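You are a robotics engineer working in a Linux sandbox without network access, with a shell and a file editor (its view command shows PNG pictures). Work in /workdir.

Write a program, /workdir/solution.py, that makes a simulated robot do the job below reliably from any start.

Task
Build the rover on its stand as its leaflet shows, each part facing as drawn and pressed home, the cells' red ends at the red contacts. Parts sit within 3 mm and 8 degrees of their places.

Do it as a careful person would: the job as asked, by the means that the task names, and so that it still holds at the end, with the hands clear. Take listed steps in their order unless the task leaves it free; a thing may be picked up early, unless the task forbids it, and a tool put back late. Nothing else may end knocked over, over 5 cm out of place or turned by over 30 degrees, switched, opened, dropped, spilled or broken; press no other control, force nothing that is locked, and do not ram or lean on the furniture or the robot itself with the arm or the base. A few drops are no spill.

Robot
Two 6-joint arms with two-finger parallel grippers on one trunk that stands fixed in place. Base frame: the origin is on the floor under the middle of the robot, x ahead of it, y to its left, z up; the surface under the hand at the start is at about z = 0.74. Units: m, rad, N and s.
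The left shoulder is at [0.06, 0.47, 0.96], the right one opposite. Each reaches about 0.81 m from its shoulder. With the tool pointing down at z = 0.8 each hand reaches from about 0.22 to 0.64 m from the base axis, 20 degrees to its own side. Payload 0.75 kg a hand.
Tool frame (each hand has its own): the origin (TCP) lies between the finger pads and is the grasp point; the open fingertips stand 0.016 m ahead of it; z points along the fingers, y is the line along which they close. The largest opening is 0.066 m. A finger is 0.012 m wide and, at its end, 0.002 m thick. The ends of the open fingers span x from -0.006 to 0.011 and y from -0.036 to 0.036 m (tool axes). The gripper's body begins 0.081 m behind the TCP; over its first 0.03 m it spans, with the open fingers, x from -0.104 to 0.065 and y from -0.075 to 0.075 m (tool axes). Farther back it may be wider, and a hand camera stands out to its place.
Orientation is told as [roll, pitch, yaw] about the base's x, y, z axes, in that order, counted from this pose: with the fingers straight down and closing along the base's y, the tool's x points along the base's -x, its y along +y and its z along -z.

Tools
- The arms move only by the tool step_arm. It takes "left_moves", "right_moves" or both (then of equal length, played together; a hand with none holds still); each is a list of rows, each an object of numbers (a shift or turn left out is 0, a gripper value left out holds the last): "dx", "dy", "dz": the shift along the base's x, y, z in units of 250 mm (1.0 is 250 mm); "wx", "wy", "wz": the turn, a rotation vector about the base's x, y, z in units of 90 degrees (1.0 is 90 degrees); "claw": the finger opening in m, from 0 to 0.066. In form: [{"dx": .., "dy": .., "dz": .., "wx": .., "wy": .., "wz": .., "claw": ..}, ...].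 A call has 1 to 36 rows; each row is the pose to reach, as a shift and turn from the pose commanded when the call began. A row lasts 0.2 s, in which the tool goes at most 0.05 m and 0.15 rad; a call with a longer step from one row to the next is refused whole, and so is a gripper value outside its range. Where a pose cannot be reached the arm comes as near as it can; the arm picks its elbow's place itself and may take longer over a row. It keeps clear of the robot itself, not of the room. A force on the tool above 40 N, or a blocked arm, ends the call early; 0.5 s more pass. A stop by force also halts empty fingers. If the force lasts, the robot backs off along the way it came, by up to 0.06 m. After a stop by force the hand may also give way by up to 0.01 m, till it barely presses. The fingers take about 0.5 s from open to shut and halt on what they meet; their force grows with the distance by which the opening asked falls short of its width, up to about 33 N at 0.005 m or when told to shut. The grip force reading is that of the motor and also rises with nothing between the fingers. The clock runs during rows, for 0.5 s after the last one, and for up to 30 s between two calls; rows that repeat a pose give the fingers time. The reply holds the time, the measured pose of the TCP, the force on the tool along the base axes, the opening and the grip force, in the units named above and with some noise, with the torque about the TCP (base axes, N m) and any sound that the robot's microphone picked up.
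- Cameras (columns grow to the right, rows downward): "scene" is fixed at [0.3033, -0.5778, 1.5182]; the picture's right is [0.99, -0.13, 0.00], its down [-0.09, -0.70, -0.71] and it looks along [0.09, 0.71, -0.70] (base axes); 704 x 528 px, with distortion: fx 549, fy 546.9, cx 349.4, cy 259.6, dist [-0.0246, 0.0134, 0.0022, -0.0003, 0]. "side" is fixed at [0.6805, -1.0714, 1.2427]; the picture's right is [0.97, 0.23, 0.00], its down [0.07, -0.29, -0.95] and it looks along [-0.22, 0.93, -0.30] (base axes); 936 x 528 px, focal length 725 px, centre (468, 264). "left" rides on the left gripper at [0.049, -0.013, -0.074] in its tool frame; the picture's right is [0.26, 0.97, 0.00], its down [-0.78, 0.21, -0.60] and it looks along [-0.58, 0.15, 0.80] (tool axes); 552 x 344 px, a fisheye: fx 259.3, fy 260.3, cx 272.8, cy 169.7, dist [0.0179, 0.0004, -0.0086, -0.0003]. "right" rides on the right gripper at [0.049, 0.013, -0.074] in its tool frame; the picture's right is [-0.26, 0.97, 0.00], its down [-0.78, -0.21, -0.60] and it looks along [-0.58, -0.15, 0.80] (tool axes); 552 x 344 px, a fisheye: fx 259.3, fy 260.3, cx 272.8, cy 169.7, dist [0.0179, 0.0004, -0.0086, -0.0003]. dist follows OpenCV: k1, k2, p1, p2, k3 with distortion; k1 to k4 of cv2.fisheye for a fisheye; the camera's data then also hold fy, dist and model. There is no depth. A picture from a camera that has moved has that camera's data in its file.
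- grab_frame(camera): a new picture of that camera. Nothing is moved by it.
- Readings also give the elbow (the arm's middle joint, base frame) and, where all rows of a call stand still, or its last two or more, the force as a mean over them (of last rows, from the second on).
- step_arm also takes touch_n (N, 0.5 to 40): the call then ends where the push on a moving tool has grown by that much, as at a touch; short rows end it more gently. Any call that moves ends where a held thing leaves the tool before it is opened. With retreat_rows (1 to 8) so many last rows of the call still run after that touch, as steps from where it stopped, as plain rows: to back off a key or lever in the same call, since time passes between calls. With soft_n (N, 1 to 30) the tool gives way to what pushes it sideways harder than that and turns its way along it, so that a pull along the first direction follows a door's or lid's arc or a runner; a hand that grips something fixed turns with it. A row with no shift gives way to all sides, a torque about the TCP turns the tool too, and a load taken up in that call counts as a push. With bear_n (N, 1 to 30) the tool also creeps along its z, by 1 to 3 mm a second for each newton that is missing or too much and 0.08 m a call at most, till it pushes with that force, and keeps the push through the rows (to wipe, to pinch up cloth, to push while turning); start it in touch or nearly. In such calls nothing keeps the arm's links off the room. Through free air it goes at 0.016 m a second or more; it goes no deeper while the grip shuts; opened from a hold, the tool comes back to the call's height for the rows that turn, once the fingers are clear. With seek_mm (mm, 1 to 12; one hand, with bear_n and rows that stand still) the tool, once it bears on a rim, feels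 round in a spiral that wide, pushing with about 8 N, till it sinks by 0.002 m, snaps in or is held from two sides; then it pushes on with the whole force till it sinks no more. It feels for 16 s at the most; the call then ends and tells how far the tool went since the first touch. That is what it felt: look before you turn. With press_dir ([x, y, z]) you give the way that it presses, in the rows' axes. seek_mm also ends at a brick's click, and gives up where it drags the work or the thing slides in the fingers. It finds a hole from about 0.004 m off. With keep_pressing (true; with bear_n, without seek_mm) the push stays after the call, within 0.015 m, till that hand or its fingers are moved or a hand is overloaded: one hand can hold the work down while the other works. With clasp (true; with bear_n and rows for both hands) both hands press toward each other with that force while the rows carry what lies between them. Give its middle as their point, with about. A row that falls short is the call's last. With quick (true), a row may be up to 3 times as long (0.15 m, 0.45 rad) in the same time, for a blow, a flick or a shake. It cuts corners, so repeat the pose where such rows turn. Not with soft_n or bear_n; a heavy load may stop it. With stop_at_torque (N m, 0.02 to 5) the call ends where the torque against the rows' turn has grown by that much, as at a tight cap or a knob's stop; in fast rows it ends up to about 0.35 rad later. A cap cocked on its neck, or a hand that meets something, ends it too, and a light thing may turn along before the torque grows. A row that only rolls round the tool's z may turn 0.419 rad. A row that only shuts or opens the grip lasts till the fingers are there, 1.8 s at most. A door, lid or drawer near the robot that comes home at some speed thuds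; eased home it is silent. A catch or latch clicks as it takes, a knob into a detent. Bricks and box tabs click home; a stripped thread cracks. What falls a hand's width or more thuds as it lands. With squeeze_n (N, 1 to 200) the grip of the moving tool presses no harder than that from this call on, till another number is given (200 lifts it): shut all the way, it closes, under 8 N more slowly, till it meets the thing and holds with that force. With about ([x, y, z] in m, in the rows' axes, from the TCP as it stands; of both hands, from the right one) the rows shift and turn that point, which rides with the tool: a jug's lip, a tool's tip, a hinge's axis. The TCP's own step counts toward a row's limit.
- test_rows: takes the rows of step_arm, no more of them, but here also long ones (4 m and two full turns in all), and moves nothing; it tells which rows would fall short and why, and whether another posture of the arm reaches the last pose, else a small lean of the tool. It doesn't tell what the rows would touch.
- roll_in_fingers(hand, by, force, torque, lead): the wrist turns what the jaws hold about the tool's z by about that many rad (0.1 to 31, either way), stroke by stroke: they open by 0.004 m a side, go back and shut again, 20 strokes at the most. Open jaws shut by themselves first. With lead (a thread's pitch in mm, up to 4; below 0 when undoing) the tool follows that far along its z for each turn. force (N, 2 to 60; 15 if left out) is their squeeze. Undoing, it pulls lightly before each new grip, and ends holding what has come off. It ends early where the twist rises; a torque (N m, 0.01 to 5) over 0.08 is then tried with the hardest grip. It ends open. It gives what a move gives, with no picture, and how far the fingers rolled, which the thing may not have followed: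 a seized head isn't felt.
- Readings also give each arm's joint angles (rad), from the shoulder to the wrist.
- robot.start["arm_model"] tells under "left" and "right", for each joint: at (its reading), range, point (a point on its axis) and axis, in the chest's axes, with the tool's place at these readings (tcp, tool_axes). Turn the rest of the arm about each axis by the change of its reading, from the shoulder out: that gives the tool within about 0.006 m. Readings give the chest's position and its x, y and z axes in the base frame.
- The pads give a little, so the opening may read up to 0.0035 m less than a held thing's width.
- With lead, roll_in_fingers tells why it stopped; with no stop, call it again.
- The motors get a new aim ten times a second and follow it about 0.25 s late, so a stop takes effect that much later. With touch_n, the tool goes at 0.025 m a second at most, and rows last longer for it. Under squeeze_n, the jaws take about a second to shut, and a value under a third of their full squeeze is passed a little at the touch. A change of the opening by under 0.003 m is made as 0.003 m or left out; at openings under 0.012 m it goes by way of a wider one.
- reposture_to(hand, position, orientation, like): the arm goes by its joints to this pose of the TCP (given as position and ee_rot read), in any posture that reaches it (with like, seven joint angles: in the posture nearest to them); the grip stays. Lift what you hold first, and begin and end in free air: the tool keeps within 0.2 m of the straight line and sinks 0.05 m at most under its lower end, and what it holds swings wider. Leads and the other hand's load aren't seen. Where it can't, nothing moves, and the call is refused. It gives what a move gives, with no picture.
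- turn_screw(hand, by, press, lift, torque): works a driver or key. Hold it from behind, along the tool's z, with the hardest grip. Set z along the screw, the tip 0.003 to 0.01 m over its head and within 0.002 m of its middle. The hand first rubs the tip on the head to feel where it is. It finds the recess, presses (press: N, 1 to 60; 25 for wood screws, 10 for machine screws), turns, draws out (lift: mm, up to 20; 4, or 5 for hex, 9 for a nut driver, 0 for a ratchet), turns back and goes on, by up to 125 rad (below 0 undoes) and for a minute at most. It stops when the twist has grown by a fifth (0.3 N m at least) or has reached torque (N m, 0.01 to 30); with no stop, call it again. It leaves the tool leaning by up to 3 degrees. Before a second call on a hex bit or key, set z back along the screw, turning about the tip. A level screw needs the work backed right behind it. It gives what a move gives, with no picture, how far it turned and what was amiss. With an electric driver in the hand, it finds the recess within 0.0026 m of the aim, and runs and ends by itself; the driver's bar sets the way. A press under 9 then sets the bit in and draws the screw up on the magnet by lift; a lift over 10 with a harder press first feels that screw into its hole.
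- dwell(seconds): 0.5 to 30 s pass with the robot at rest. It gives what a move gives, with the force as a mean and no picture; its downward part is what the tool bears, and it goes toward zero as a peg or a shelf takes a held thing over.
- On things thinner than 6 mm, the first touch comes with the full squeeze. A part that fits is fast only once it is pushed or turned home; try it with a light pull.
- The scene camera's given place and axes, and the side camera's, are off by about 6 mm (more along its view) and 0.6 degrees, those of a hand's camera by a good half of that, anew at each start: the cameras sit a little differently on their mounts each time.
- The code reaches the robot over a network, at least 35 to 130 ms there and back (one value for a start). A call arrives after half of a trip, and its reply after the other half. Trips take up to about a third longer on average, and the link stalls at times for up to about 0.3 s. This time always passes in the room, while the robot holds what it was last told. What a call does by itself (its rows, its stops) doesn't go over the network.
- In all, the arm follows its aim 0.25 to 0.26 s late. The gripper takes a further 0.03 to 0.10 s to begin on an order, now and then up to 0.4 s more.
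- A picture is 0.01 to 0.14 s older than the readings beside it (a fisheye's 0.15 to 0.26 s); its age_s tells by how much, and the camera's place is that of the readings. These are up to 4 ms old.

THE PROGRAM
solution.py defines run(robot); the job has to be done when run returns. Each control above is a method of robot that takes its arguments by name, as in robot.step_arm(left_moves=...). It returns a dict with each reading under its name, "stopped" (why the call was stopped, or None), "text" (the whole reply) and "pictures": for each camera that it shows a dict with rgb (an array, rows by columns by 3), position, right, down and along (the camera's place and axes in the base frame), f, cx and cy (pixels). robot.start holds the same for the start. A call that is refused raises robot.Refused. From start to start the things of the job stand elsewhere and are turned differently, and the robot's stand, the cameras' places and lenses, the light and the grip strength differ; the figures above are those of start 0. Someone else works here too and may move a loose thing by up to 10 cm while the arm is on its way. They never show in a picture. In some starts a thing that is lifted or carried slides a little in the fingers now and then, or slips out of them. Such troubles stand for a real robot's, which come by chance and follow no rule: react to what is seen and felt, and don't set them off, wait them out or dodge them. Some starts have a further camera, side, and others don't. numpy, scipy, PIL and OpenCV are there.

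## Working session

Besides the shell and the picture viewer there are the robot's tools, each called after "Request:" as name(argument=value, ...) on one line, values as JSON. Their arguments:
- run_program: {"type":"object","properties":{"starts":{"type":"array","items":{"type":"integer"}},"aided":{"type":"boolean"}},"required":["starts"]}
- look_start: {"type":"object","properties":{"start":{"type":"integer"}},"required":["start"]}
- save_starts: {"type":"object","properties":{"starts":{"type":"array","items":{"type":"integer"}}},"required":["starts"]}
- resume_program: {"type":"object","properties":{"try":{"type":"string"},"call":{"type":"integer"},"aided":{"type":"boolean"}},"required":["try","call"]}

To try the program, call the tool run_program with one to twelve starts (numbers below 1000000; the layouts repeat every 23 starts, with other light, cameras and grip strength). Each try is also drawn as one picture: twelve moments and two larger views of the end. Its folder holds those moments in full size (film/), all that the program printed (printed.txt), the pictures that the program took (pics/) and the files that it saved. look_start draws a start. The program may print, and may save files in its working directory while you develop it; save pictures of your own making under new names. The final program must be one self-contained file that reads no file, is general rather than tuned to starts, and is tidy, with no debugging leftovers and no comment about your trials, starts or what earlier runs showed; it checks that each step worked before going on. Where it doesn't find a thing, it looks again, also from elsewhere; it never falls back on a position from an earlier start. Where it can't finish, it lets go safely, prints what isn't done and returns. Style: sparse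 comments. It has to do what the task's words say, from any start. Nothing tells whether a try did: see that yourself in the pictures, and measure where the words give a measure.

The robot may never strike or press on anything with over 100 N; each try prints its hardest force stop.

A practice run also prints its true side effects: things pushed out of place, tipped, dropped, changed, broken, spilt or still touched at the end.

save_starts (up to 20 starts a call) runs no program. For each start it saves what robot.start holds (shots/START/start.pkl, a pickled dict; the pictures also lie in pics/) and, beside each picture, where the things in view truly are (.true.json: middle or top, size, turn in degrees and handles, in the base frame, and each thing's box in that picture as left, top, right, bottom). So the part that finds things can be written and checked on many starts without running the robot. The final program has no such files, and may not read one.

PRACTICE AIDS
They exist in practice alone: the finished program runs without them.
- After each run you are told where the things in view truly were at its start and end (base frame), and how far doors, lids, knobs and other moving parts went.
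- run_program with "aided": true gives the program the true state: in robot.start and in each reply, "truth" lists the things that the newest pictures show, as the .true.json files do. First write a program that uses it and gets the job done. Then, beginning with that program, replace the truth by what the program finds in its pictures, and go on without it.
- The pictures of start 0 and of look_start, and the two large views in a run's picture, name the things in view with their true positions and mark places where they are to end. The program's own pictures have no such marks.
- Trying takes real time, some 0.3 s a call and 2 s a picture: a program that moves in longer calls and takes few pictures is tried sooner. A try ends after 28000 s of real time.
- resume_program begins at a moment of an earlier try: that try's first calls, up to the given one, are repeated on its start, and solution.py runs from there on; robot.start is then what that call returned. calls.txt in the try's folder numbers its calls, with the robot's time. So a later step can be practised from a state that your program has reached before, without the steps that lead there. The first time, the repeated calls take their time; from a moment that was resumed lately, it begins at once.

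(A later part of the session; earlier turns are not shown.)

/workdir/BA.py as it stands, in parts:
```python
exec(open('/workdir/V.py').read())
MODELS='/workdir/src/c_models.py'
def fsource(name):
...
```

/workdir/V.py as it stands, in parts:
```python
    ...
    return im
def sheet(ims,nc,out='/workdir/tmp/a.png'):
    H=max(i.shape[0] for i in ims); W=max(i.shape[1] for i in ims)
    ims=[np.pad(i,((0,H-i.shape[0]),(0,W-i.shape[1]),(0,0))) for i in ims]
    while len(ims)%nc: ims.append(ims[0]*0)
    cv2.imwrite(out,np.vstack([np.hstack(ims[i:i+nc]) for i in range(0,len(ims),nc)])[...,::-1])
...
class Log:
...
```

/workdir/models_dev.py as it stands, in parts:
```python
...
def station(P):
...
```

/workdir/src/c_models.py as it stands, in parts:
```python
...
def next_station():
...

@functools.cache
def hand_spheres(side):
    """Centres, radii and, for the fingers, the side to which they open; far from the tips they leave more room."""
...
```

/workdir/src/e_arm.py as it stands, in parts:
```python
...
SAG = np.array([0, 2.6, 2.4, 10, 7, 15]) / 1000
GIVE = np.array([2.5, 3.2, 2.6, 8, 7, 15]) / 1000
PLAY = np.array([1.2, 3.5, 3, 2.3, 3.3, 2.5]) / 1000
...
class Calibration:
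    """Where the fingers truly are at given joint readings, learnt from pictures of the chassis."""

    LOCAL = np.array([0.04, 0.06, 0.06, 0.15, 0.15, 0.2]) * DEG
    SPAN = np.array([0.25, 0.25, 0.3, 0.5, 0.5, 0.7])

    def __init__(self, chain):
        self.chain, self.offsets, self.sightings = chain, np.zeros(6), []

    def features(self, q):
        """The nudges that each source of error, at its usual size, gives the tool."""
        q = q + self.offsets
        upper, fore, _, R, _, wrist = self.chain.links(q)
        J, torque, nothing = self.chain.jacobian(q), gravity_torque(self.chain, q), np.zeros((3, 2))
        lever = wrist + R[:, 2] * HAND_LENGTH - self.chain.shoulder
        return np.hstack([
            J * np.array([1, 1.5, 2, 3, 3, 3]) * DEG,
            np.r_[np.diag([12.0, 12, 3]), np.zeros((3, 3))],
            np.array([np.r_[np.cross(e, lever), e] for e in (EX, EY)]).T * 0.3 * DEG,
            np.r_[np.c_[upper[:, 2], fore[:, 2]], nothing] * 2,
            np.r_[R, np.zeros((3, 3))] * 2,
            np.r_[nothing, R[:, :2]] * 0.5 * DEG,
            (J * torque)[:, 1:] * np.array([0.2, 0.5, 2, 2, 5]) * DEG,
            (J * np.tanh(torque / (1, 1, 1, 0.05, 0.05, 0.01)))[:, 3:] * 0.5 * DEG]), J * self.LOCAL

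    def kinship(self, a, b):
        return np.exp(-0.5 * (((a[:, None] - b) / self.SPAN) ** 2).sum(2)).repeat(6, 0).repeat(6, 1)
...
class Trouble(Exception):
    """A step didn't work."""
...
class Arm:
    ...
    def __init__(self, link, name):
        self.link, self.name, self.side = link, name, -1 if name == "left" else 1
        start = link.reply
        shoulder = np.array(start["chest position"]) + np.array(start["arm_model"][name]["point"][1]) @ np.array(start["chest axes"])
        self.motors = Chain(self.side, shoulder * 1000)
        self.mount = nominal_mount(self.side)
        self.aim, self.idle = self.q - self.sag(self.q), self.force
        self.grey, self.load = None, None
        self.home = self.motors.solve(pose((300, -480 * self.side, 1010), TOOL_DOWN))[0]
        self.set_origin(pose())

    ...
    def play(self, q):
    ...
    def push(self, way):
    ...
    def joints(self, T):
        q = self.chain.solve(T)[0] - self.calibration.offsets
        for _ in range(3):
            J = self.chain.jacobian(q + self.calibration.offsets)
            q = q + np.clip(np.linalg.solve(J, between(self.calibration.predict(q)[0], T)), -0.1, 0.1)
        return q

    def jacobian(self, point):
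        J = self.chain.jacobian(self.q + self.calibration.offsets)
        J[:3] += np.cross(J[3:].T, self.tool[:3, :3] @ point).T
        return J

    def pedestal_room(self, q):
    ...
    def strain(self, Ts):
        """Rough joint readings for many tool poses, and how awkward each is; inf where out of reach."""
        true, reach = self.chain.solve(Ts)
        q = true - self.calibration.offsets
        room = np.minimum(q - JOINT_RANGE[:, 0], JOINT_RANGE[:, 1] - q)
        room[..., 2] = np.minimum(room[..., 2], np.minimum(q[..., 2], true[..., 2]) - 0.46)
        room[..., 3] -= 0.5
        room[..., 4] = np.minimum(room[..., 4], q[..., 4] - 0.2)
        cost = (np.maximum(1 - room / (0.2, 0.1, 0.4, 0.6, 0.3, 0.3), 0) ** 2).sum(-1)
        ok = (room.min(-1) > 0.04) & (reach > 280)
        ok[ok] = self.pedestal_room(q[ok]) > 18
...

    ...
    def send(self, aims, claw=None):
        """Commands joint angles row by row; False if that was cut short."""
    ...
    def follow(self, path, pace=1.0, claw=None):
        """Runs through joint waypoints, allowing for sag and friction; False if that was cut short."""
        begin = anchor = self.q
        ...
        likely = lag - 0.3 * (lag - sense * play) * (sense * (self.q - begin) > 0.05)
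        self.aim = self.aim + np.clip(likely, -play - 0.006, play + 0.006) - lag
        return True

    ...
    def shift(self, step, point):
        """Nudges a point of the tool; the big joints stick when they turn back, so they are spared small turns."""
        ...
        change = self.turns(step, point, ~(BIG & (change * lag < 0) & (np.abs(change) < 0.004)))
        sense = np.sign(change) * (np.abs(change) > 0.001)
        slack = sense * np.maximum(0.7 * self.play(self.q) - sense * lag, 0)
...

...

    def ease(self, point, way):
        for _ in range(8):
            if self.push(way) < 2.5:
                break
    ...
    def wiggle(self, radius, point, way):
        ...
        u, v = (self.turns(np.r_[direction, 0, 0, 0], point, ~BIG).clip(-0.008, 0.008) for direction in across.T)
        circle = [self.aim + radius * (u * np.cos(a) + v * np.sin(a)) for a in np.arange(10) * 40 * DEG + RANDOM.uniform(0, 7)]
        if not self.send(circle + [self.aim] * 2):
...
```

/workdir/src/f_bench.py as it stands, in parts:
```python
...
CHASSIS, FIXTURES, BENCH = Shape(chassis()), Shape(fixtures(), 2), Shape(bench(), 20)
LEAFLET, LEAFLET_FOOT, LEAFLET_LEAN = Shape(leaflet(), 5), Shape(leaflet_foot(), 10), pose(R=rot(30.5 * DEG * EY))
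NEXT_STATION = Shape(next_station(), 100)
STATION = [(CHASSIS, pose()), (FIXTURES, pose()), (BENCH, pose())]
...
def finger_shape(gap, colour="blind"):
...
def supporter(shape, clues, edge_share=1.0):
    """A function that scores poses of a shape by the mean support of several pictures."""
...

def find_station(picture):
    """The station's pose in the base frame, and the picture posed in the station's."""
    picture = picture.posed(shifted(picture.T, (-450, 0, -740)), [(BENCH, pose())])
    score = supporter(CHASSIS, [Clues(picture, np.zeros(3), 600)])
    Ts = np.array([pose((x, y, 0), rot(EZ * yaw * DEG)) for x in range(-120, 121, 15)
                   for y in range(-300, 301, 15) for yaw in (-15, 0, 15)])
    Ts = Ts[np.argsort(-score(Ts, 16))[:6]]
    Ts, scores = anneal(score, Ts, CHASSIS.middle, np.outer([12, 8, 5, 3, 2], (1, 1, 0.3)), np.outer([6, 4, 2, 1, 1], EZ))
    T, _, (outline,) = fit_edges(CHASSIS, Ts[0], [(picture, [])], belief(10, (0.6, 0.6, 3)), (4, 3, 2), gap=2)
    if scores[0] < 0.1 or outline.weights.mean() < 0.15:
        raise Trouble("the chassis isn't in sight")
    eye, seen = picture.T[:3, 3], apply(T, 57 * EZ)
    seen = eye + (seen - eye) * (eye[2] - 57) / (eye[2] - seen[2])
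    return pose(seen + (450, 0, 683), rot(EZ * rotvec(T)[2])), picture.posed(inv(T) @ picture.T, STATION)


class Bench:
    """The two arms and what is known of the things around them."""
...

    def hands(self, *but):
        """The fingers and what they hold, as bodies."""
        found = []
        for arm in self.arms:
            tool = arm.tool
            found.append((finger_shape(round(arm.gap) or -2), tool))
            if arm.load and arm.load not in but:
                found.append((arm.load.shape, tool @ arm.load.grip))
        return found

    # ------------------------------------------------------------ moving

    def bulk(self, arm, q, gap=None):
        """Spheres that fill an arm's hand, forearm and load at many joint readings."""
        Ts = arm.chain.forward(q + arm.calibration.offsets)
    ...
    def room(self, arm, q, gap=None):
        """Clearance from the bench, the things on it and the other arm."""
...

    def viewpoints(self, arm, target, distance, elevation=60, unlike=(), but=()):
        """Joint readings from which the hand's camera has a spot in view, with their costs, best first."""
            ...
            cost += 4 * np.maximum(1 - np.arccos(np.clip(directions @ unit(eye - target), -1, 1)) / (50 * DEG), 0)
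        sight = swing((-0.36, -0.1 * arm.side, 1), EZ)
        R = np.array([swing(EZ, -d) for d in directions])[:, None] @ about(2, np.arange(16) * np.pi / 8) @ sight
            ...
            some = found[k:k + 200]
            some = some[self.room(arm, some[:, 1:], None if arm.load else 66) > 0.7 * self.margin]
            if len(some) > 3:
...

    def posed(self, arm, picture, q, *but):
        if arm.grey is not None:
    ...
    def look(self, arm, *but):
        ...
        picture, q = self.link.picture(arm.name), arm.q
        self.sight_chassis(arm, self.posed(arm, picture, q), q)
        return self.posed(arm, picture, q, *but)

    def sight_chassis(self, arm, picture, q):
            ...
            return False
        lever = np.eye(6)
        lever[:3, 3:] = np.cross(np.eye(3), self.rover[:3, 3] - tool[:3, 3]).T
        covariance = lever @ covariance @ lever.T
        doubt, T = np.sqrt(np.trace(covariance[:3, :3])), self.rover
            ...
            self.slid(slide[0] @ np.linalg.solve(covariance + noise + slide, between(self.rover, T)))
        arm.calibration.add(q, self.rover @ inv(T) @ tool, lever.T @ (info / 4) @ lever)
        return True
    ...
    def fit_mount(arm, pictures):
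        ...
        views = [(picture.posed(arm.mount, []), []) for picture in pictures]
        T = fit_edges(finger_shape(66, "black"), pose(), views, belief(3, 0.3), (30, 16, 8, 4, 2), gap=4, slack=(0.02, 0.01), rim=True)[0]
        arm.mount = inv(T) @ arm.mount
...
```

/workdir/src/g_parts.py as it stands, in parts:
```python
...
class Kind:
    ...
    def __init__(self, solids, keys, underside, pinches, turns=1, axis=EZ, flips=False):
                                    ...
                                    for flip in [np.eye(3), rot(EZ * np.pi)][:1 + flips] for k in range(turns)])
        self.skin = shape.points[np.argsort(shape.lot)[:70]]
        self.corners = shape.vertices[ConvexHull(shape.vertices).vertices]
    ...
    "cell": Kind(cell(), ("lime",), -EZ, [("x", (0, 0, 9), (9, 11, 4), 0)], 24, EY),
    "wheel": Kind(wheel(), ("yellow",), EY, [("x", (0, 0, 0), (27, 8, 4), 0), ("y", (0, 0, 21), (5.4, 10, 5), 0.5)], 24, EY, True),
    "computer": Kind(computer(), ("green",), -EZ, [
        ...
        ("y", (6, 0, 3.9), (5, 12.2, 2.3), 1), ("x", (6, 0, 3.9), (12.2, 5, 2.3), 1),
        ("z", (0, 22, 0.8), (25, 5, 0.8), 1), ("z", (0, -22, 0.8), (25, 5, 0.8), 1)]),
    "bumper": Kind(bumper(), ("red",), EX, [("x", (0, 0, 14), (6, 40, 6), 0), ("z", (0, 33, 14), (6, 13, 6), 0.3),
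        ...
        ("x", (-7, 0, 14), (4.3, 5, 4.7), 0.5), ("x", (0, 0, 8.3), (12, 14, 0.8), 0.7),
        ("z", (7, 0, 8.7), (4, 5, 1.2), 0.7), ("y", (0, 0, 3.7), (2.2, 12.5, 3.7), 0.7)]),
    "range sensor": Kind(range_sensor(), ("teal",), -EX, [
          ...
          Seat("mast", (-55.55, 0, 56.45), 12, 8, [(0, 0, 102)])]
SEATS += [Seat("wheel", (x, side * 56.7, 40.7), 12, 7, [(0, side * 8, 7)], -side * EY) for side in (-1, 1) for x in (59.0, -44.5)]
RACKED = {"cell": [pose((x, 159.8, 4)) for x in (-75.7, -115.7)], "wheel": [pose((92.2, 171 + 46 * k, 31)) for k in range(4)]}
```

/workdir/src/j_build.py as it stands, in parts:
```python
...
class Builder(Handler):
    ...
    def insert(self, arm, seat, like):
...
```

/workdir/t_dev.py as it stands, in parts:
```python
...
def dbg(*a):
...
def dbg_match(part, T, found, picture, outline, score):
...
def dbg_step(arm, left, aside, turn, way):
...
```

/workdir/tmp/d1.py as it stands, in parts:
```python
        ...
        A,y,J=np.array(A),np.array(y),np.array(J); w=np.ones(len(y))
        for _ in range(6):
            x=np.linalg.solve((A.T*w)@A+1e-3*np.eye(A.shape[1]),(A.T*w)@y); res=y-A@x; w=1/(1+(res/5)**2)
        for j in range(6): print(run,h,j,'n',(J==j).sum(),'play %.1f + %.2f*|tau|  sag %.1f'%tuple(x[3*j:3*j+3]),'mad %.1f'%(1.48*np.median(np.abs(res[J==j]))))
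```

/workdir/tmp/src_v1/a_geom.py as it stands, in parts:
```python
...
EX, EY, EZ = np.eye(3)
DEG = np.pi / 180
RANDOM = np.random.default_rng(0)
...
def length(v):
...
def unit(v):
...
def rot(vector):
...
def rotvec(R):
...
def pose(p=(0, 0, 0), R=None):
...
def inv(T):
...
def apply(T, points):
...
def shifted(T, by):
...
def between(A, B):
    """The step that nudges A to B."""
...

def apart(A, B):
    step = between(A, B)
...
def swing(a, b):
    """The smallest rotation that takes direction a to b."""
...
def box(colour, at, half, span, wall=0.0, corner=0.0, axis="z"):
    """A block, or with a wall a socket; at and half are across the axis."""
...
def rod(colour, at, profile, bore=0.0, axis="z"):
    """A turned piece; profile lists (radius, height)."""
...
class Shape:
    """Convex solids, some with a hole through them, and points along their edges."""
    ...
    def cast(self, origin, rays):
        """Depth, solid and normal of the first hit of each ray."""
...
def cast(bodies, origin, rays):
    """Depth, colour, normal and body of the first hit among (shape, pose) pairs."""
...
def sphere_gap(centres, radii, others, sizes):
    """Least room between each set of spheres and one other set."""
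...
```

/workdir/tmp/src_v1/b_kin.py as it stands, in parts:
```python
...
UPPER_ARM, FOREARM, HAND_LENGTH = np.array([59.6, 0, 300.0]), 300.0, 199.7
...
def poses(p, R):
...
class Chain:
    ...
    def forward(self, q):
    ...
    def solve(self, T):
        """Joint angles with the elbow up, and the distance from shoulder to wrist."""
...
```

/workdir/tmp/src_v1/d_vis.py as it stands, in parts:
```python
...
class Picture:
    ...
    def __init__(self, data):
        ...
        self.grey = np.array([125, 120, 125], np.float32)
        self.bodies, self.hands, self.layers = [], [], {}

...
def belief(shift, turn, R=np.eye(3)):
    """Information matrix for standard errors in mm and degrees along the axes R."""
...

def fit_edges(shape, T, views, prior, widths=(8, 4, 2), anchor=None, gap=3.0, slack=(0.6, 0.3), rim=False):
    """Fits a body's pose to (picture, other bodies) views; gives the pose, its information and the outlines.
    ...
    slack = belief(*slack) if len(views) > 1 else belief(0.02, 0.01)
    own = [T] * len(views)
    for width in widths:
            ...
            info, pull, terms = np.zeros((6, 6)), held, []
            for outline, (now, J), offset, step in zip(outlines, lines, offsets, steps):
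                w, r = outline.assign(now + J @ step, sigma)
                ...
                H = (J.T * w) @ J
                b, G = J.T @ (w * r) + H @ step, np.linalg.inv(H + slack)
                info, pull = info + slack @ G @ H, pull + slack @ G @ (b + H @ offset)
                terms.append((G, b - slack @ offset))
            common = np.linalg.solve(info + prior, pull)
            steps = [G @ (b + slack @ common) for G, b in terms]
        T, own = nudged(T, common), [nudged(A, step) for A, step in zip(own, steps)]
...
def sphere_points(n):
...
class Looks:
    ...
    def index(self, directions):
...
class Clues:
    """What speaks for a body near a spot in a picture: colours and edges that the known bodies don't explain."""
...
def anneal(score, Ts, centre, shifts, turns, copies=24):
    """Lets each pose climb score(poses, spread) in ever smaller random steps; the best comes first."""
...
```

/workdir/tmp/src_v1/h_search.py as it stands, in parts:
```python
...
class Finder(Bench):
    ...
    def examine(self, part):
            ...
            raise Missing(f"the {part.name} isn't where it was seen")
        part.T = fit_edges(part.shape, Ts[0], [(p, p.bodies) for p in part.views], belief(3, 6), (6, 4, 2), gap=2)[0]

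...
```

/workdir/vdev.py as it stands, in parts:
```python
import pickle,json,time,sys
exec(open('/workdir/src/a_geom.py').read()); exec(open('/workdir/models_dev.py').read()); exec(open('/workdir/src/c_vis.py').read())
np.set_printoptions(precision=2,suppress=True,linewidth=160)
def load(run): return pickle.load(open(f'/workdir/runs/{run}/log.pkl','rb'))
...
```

```bash
cd /workdir; grep -E " c7(7[0-9]|8[0-9]|9[0-7]) " runs/014_start0/steps.txt | cut -c1-190 | head -18
cat > tmp/q1.py <<'E'
exec(open('/workdir/V.py').read())
np.set_printoptions(precision=3)
L=Log('014_start0')
for i in range(769,783):
    k,r=L.calls[i]
    if r: print(i+1,len(k['left_moves']),np.array(r['left_joint angles']),np.array(r['left_position'])*1000-L.c,r['left_ft_force'])
E
OMP_NUM_THREADS=1 python tmp/q1.py
```

```text
1105 c773 left left 20.1 aside [ 0.5  0.  -0.6] turn [-0.7 -0.3  0.2] push 0.0 F [-0.3  1.  -2.2] lag [ -2.  -19.3  10.8   1.   -5.8   5.7]
1106 c774 left left 20.6 aside [ -6.3   0.  -12.7] turn [ 1.2  1.3 -0.1] push 4.9 F [ 4.  -3.9 -0.8] lag [  0.2 -15.7   3.3   1.8   1.5   4.1]
1120 c782 left left 19.7 aside [-0.1  0.   1.9] turn [ 0.9  0.3 -2.6] push 0.0 F [-2.   1.9 -0.7] lag [ -4.7 -17.5  13.4   1.8  -9.3  -1.3]
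1121 c783 left left 16.4 aside [-1.8  0.   1.3] turn [ 0.6  0.2 -1.2] push 0.0 F [ 5.2 -5.1 -2. ] lag [ -2.6 -27.3  22.5  -0.3 -11.   -2.1]
1122 c784 left left 14.6 aside [-0.9  0.  -1.9] turn [ 0.8  0.5 -0.3] push 0.0 F [ 5.3 -5.2 -1.5] lag [ -3.3 -17.6   2.7  -1.5   4.4  -3.1]
1123 c785 left left 13.8 aside [ 0.5  0.  -3.3] turn [0.4 0.4 0. ] push -5.4 F [-1.5  0.2 -2.2] lag [ -6.3 -11.9   3.2   0.9   3.4  -4.4]
1124 c786 left left 13.9 aside [-0.9  0.  -2.4] turn [0.3 0.3 0. ] push -9.1 F [-5.1  3.9  0.3] lag [-5.3 11.5  1.7  0.7  0.6 -2.3]
1125 c787 left left 13.3 aside [-1.   0.  -0.5] turn [0.3 0.3 0.1] push -4.1 F [ 1.6 -1.1  0.2] lag [-3.9 16.8 -7.9  0.9 11.8 -1.3]
1126 c788 left left 12.3 aside [-0.1  0.   0.1] turn [ 0.1 -0.  -0.1] push -7.4 F [-2.8  2.2 -0.5] lag [-3.  15.6 -5.9 -0.5  8.  -1.5]
1127 c789 left left 10.7 aside [-0.2  0.   1.7] turn [-0.2  0.  -0.1] push 0.0 F [ 4.3 -5.2 -0.5] lag [ -4.5 -22.5  19.7   2.1  -9.8  -3.8]
1128 c790 left left 8.3 aside [0.7 0.  1.9] turn [-0.2 -0.1 -0. ] push 0.2 F [ 4.9 -5.4 -1.3] lag [ -5.2 -23.6  16.5   2.9  -8.7  -4.8]
1129 c791 left left 6.7 aside [0.8 0.  1.9] turn [-0.2 -0.1 -0. ] push -0.4 F [ 4.8 -4.8 -2. ] lag [ -6.4 -28.5  24.7   3.8 -14.7  -5.3]
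1130 c792 left left 4.7 aside [0.5 0.  1.3] turn [0.2 0.2 0.4] push 0.6 F [ 5.2 -5.8 -2.2] lag [ -5.7 -18.6   4.    3.7   3.5  -2.1]
1131 c793 left left 3.9 aside [0.6 0.  1.3] turn [0.2 0.2 0.3] push 0.1 F [ 4.  -5.3 -2.6] lag [ -7.3 -19.5   5.5   3.9   7.3   2.2]
1132 c794 left left 1.7 aside [0.8 0.  1. ] turn [0.2 0.1 0.1] push 2.1 F [ 7.2 -7.3 -2.2] lag [ -7.1 -15.6  -2.4   3.2  12.2   0.4]
1134 c795 left left 1.7 aside [0.7 0.  1. ] turn [0.2 0.2 0.1] push 1.0 F [ 5.4 -6.2 -1.5] lag [ -9.2 -17.7   8.3   3.5   0.6  -1.6]
1134 c796 left left 1.9 aside [1.8 0.  1.1] turn [0.4 0.1 0.1] push -1.4 F [ 3.4 -3.8 -5.3] lag [-12.2 -16.1   3.9   1.7   8.3  -5.1]
1136 c797 left left 1.8 aside [1.8 0.  1.2] turn [0.5 0.1 0.1] push 4.7 F [ 8.2 -9.9 -3.6] lag [-13.9 -16.2   4.2  -4.3  14.2  -6.9]
770 17 [ 0.817  1.194  0.     0.485 -0.209  1.292  2.368] [ 60.8 -93.3  49.6] [-4.5, 4.5, 1.4]
772 5 [ 0.815  1.171  0.     0.536 -0.257  1.326  2.398] [ 58.5 -75.6  48.6] [-0.3, 1.0, -2.2]
774 2 [ 0.806  1.129  0.     0.583 -0.257  1.279  2.407] [ 65.1 -76.   60.6] [4.0, -3.9, -0.8]
775 12 [ 0.81   1.127  0.     0.574 -0.258  1.285  2.416] [ 64.7 -77.9  64. ] [3.8, -5.9, -0.1]
776 12 [ 0.803  1.127  0.     0.565 -0.251  1.293  2.4  ] [ 66.9 -76.2  66.8] [-1.5, 1.3, -1.0]
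777 2 [ 0.803  1.126  0.     0.588 -0.258  1.281  2.41 ] [ 66.2 -73.7  61.4] [4.4, -3.6, -1.1]
778 2 [ 0.805  1.126  0.     0.571 -0.257  1.286  2.41 ] [ 67.2 -77.   66.4] [4.4, -4.5, -0.4]
779 2 [ 0.812  1.126  0.     0.56  -0.251  1.288  2.41 ] [ 64.8 -81.7  69. ] [2.2, -0.7, -0.8]
780 8 [ 0.82   1.187  0.     0.44  -0.25   1.347  2.407] [ 65.2 -88.9  68.7] [-4.4, 4.3, 0.8]
781 6 [ 0.817  1.164  0.     0.546 -0.257  1.312  2.402] [ 58.4 -77.7  50.5] [-2.0, 1.9, -0.7]
783 2 [ 0.81   1.143  0.     0.586 -0.255  1.292  2.377] [ 60.  -74.3  51.1] [5.2, -5.1, -2.0]
```

```bash
cd /workdir; cp -r src tmp/src_014; cat > tmp/ed.py <<'E'
def sub(f, a, b, n=1):
    p='/workdir/src/'+f; s=open(p).read()
    assert s.count(a)>=1, (f, a[:70])
    assert n==0 or s.count(a)==n, (f, s.count(a), a[:70])
    open(p,'w').write(s.replace(a,b))
def cut(f, start, end, new):
    """Replaces from the line holding start up to (not including) end."""
    p='/workdir/src/'+f; s=open(p).read(); i=s.index(start); j=len(s) if end is None else s.index(end,i+1)
    open(p,'w').write(s[:i]+new+s[j:])
E
cat > tmp/e1.py <<'E'
import sys; sys.path.insert(0,'/workdir/tmp')
from ed import *
# geometry
sub('a_geom.py','''def apart(A, B):''','''def lever(reach):
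    """Turns a nudge about one point into the same nudge about a point that far from it."""
    return np.block([[np.eye(3), np.cross(np.eye(3), reach).T], [np.zeros((3, 3)), np.eye(3)]])


def apart(A, B):''')
# models
sub('c_models.py','''@functools.cache
def hand_spheres''','''def palm():
    return [box("blind", (0, 0), (22, 75), (-120, -81)), box("blind", (-32, 0), (72, 34), (-135, -82)),
            rod("blind", (0, 0), [(40, -200), (40, -135)])]


@functools.cache
def hand_spheres''')
sub('f_bench.py','''NEXT_STATION = Shape(next_station(), 100)''','''NEXT_STATION, PALM = Shape(next_station(), 100), Shape(palm(), 100)''')
# vision
cut('d_vis.py','def fit_edges(','    own = [T] * len(views)','''def trust(picture, shape, T, slack):
    """How firmly one picture can fix a body's pose: far less along the line of sight than across it."""
    if not slack:
        return belief(0.02, 0.01)
    sight, M = apply(T, shape.middle) - picture.T[:3, 3], lever(T[:3, :3] @ shape.middle)
    return M.T @ belief((slack, slack, 0.025 * length(sight)), 1, swing(EZ, sight)) @ M


def fit_edges(shape, T, views, prior, widths=(8, 4, 2), anchor=None, gap=3.0, slack=0.0, rim=False):
    """Fits a body's pose to (picture, other bodies) views; gives the pose, its information and the outlines.

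    slack is how many mm each view may be off across its line of sight; with rim only clear silhouette edges count."""
    anchor = T if anchor is None else anchor
    ties = [trust(picture, shape, T, slack) for picture, _ in views]
''')
sub('d_vis.py','''            for outline, (now, J), offset, step in zip(outlines, lines, offsets, steps):''','''            for outline, (now, J), offset, step, tie in zip(outlines, lines, offsets, steps, ties):''')
sub('d_vis.py','''np.linalg.inv(H + slack)
                info, pull = info + slack @ G @ H, pull + slack @ G @ (b + H @ offset)
                terms.append((G, b - slack @ offset))
            common = np.linalg.solve(info + prior, pull)
            steps = [G @ (b + slack @ common) for G, b in terms]''','''np.linalg.inv(H + tie)
                info, pull = info + tie @ G @ H, pull + tie @ G @ (b + H @ offset)
                terms.append((G, b - tie @ offset))
            common = np.linalg.solve(info + prior, pull)
            steps = [G @ (b + tie @ common) for (G, b), tie in zip(terms, ties)]''')
sub('d_vis.py','''        self.bodies, self.hands, self.layers = [], [], {}''','''        self.bodies, self.hands, self.layers, self.sighted = [], [], {}, False''')
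# arm
sub('e_arm.py','GIVE = np.array([2.5, 3.2, 2.6, 8, 7, 15]) / 1000','GIVE = np.array([12, 3.4, 2.7, 11, 7, 20]) / 1000')
sub('e_arm.py','''    SPAN = np.array([0.25, 0.25, 0.3, 0.5, 0.5, 0.7])

    def __init__(self, chain):
        self.chain, self.offsets, self.sightings = chain, np.zeros(6), []
''','''    SPAN = np.array([0.25, 0.25, 0.3, 0.5, 0.5, 0.7])
    PROBES = RANDOM.uniform((-0.4, 0.6, 0.45, -1.3, 0.5, -3), (1.2, 1.2, 1.3, 1.3, 1.9, 3), (50, 6))

    def __init__(self, chain):
        self.chain, self.offsets, self.drift, self.sightings = chain, np.zeros(6), np.zeros((16, 3)), []
''')
sub('e_arm.py','''        lever = wrist + R[:, 2] * HAND_LENGTH - self.chain.shoulder''','''        reach = wrist + R[:, 2] * HAND_LENGTH - self.chain.shoulder''')
sub('e_arm.py','np.r_[np.cross(e, lever), e]','np.r_[np.cross(e, reach), e]')
sub('e_arm.py','''np.array([1, 1.5, 2, 3, 3, 3]) * DEG

    def predict''','''np.array([1, 1.5, 2, 3, 3, 3]) * DEG
        Ts = np.array([self.predict(q)[0] for q in self.PROBES])
        wrists = (self.chain.forward(self.PROBES + self.offsets) - Ts)[:, :3] @ (0, 0, -HAND_LENGTH, 1)
        self.drift = np.linalg.lstsq(Ts.reshape(-1, 16), wrists, rcond=None)[0]

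    def rough(self, Ts):
        """The chain's joint angles for many tool poses, and the distance from shoulder to wrist."""
        return self.chain.solve(poses(Ts[..., :3, 3] + Ts.reshape(*Ts.shape[:-2], 16) @ self.drift, Ts[..., :3, :3]))

    def predict''')
sub('e_arm.py','''        true, reach = self.chain.solve(Ts)
''','''        true, reach = self.calibration.rough(Ts)
''')
sub('e_arm.py','''        q = self.chain.solve(T)[0] - self.calibration.offsets
''','''        q = self.calibration.rough(T)[0] - self.calibration.offsets
''')
sub('e_arm.py','''        self.grey, self.load = None, None''','''        self.grey, self.load, self.shunned = None, None, []''')
sub('e_arm.py','''        self.aim = self.aim + np.clip(likely, -play - 0.006, play + 0.006) - lag
''','''        self.aim, self.idle = self.aim + np.clip(likely, -play - 0.006, play + 0.006) - lag, self.force
''')
sub('e_arm.py','''        J = self.chain.jacobian(self.q + self.calibration.offsets)
        J[:3] += np.cross(J[3:].T, self.tool[:3, :3] @ point).T
        return J
''','''        return lever(self.tool[:3, :3] @ point) @ self.chain.jacobian(self.q + self.calibration.offsets)
''')
cut('e_arm.py','        sense = np.sign(change) * (np.abs(change) > 0.001)','    def ease(','''        change *= min(1, 0.03 / (np.abs(change).max() + 1e-9))
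        sense = np.sign(change) * (np.abs(change) > 0.001)
        self.inch(change + sense * np.maximum(0.7 * self.play(self.q) - sense * lag, 0))

    def inch(self, *changes):
        if not self.send([self.aim + change for change in changes + changes[-1:]]):
            raise Trouble("the arm was stopped")

    def creep(self, T, point, way, short=0.0):
        """Steers a point of the tool along a way to its place at pose T, or to a touch; gives the distance left.

        Where it would get within the distance short of that place while off its line, it first corrects that."""
        before, stride, waited = np.inf, 0, 0
        for _ in range(40):
            error = between(self.tool @ pose(point), T @ pose(point))
            left = error[:3] @ way
            aside = error[:3] - left * way
            stalled = before - left < 0.35 * stride and stride > 1
            if 1.2 < before - left < np.inf and left > short + 1:
                self.idle = self.force
            dbg_step(self, left, aside, error[3:], way)
            if left < 0.5 or self.push(way) > (3.5 if stalled else 10):
                break
            stride = min(left, np.clip(left - short - 1, 2, 4))
            if left - stride < short < left - 0.3 and length(aside) > 0.7 and waited < 4:
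                stride, waited = 0.3, waited + 1
            before = left
            self.shift(np.r_[(0.8 if left > short - 1.5 else 0.3) * aside + stride * way, 0.6 * error[3:]], point)
        return left

    def bear(self, force, point, way):
        """Takes one step toward pushing with that force along a way, and with none across it."""
        error = force * way + self.force - self.idle
        along = error @ way
        aside = error - along * way
        change = np.clip(along, -9, 6) * way + 0.4 * unit(aside) * np.clip(length(aside) - 3, 0, 6)
        change = GIVE * (change @ self.jacobian(point)[:3]) / 1000
        self.inch(change / 2, change)

''')
cut('e_arm.py','        circle = [self.aim + radius',None,'''        angles = np.arange(10) * 40 * DEG + RANDOM.uniform(0, 7)
        self.inch(*(radius * (u * np.cos(a) + v * np.sin(a)) for a in angles), np.zeros(6))
''')
sub('e_arm.py','''        for _ in range(8):
            if self.push(way) < 2.5:''','''        for _ in range(6):
            if self.push(way) < 2.5:''')
# bench
cut('f_bench.py','def find_station(','class Bench','''def find_station(picture):
    """How well the chassis shows, the station's pose in the base frame, and the picture posed in the station's."""
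    picture = picture.posed(shifted(picture.T, (-450, 0, -740)), [(BENCH, pose())])
    score = supporter(CHASSIS, [Clues(picture, np.zeros(3), 600)])
    Ts = np.array([pose((x, y, 0), rot(EZ * yaw * DEG)) for x in range(-120, 121, 15)
                   for y in range(-300, 301, 15) for yaw in (-15, 0, 15)])
    Ts = Ts[np.argsort(-score(Ts, 16))[:6]]
    Ts, scores = anneal(score, Ts, CHASSIS.middle, np.outer([12, 8, 5, 3, 2], (1, 1, 0.3)), np.outer([6, 4, 2, 1, 1], EZ))
    T = fit_edges(CHASSIS, Ts[0], [(picture, [])], belief(10, (0.6, 0.6, 3)), (4, 3, 2), gap=2)[0]
    eye, seen = picture.T[:3, 3], apply(T, 57 * EZ)
    seen = eye + (seen - eye) * (eye[2] - 57) / (eye[2] - seen[2])
    return scores[0], pose(seen + (450, 0, 683), rot(EZ * rotvec(T)[2])), picture.posed(inv(T) @ picture.T, STATION)


''')
cut('f_bench.py','    def hands(self, *but):','    # ------------------------------------------------------------ moving','''    def hands(self, *but):
        """The hands and what they hold, as bodies."""
        found = []
        for arm in self.arms:
            tool = arm.tool
            if arm not in but:
                found += [(finger_shape(round(arm.gap) or -2), tool), (PALM, tool)]
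            if arm.load and arm.load not in but:
                found.append((arm.load.shape, tool @ arm.load.grip))
        return found

''')
cut('f_bench.py','    def viewpoints(','        sight = swing(','''    def viewpoints(self, arm, marks, distance, elevation=60, unlike=(), but=(), avoid=None):
        """Joint readings from which the hand's camera has some spots in view, with their costs, best first."""
        marks, directions = np.atleast_2d(marks).astype(float), sphere_points(260)
        target, directions = marks.mean(0), directions[directions[:, 2] > 0.25]
        bodies = self.bodies(*but) + self.hands(arm, *but)
        hidden = np.mean([cast(bodies, mark, directions)[0] < distance for mark in marks], 0)
        cost = 2 * np.abs(np.arcsin(directions[:, 2]) - elevation * DEG) + 6 * hidden
        for eye in unlike:
            cost += 4 * (directions @ unit(eye - target)) ** 6
''')
cut('f_bench.py','            some = some[self.room(','    def posed(','''            if avoid:
                some = some[sphere_gap(*self.bulk(arm, some[:, 1:], 66), *avoid) > 45]
            if len(some) > 3:
                some = some[self.room(arm, some[:, 1:], None if arm.load else 66) > 0.7 * self.margin]
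            if len(some) > 3:
                return some[:, 1:], some[:, 0]
        return [], [np.inf]

    def go_to_view(self, arm, marks, distance, **wishes):
        for q in self.viewpoints(arm, marks, distance, **wishes)[0][:12:3]:
            route = self.route(arm, q, None if arm.load else 66)
            if route and arm.follow(route, claw=None if arm.load else 66):
                return
        raise Trouble("no place to look from")

''')
sub('f_bench.py','''        self.sight_chassis(arm, self.posed(arm, picture, q), q)
        return self.posed(arm, picture, q, *but)''','''        picture.sighted = self.sight_chassis(arm, self.posed(arm, picture, q), q)
        return self.posed(arm, picture, q, *but)''')
sub('f_bench.py','''        lever = np.eye(6)
        lever[:3, 3:] = np.cross(np.eye(3), self.rover[:3, 3] - tool[:3, 3]).T
        covariance = lever @ covariance @ lever.T''','''        M = lever(self.rover[:3, 3] - tool[:3, 3])
        covariance = M @ covariance @ M.T''')
sub('f_bench.py','lever.T @ (info / 4) @ lever)','M.T @ (info / 4) @ M)')
sub('f_bench.py','''        for arm in self.arms:
            arm.follow([arm.home], claw=66)
        origin, scene = find_station(self.link.picture("scene"))
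''','''        found = []
        for turn in (0, 0.6, -0.6):
            for arm in self.arms:
                arm.follow([arm.home + (turn, 0, 0, 0, 0, 0)], claw=66)
            found.append(find_station(self.link.picture("scene")))
            dbg("station", turn, found[-1][0], found[-1][1][:3, 3])
            if found[-1][0] > 0.45:
                break
        score, origin, scene = max(found, key=lambda station: station[0])
        if score < 0.1:
            raise Trouble("the chassis isn't in sight")
''')
sub('f_bench.py','gap=4, slack=(0.02, 0.01), rim=True)','gap=4, rim=True)')
# parts
sub('g_parts.py','(27, 8, 4), 0)','(27.7, 8, 4), 0)')
sub('g_parts.py','''        self.skin = shape.points''','''        self.tip = self.symmetries[:, :3, 3].mean(0)
        self.skin = shape.points''')
sub('g_parts.py','''("z", (0, 22, 0.8), (25, 5, 0.8), 1), ("z", (0, -22, 0.8), (25, 5, 0.8), 1)''','''("z", (0, 22, 0.8), (25, 5, 0.8), 2.5), ("z", (0, -22, 0.8), (25, 5, 0.8), 2.5)''')
sub('g_parts.py','''("z", (7, 0, 8.7), (4, 5, 1.2), 0.7)''','''("z", (7, 0, 8.7), (4, 5, 1.2), 2)''')
sub('g_parts.py','[(0, side * 8, 7)]','[(0, side * 9, 7)]')
sub('g_parts.py','pose((92.2, 171 + 46 * k, 31))','pose((92.2, 171 + 46 * k, 31.7))')
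# search
cut('h_search.py','        part.T = fit_edges(part.shape, Ts[0]',None,'''        part.T = fit_edges(part.shape, Ts[0], [(p, p.bodies) for p in part.views], belief(4, 6), (6, 4, 2), gap=2, slack=0.8)[0]

    def sunk(self, part):
        """How far a part seems to lie below or above what it stands on, where that is an error of sight."""
        feet = apply(part.T, part.kind.corners)
        feet = feet[feet[:, 2] < feet[:, 2].min() + 1]
        gaps = np.array([cast(self.bodies(part), foot + 4.5 * EZ, -EZ[None])[0][0] - 4.5 for foot in feet])
        gaps = gaps[gaps < 2.5]
        return np.median(gaps) if len(gaps) else min(feet[0, 2], 0)

    @staticmethod
    def match(part, T, pictures, shift, turn, R=np.eye(3)):
        """A part's pose in some pictures, near T by these errors along the axes R, and the support for it."""
        shape, middle = part.shape, apply(T, part.shape.middle)
        prior, M = belief(shift, turn, R), lever(middle - T[:3, 3])
        clues = [Clues(picture, middle, shape.radius + 3 * np.max(shift)) for picture in pictures]
        support = supporter(shape, clues, 1.0 if part.kind.keys else 2.0)

        def score(Ts, spread):
            steps = np.c_[Ts[:, :3, :3] @ shape.middle + Ts[:, :3, 3] - middle, Rotation.from_matrix(Ts[:, :3, :3] @ T[:3, :3].T).as_rotvec()]
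            return support(Ts, spread) - 0.01 * ((steps @ prior) * steps).sum(1)

        scale = np.array([1, 0.7, 0.5, 0.3, 0.2])
        Ts, scores = anneal(score, np.array([T] * 3), shape.middle, scale * np.max(shift), scale * np.max(turn), 50)
        found, _, outlines = fit_edges(shape, Ts[0], [(p, p.bodies) for p in pictures], M.T @ prior @ M, (5, 3, 2), T, 2, 0.3)
        dbg_match(part, T, found, pictures, outlines, scores[0])
        return found, scores[0]
''')
E
python tmp/e1.py && python build.py t_dev.py
```

```text
2433 lines
```

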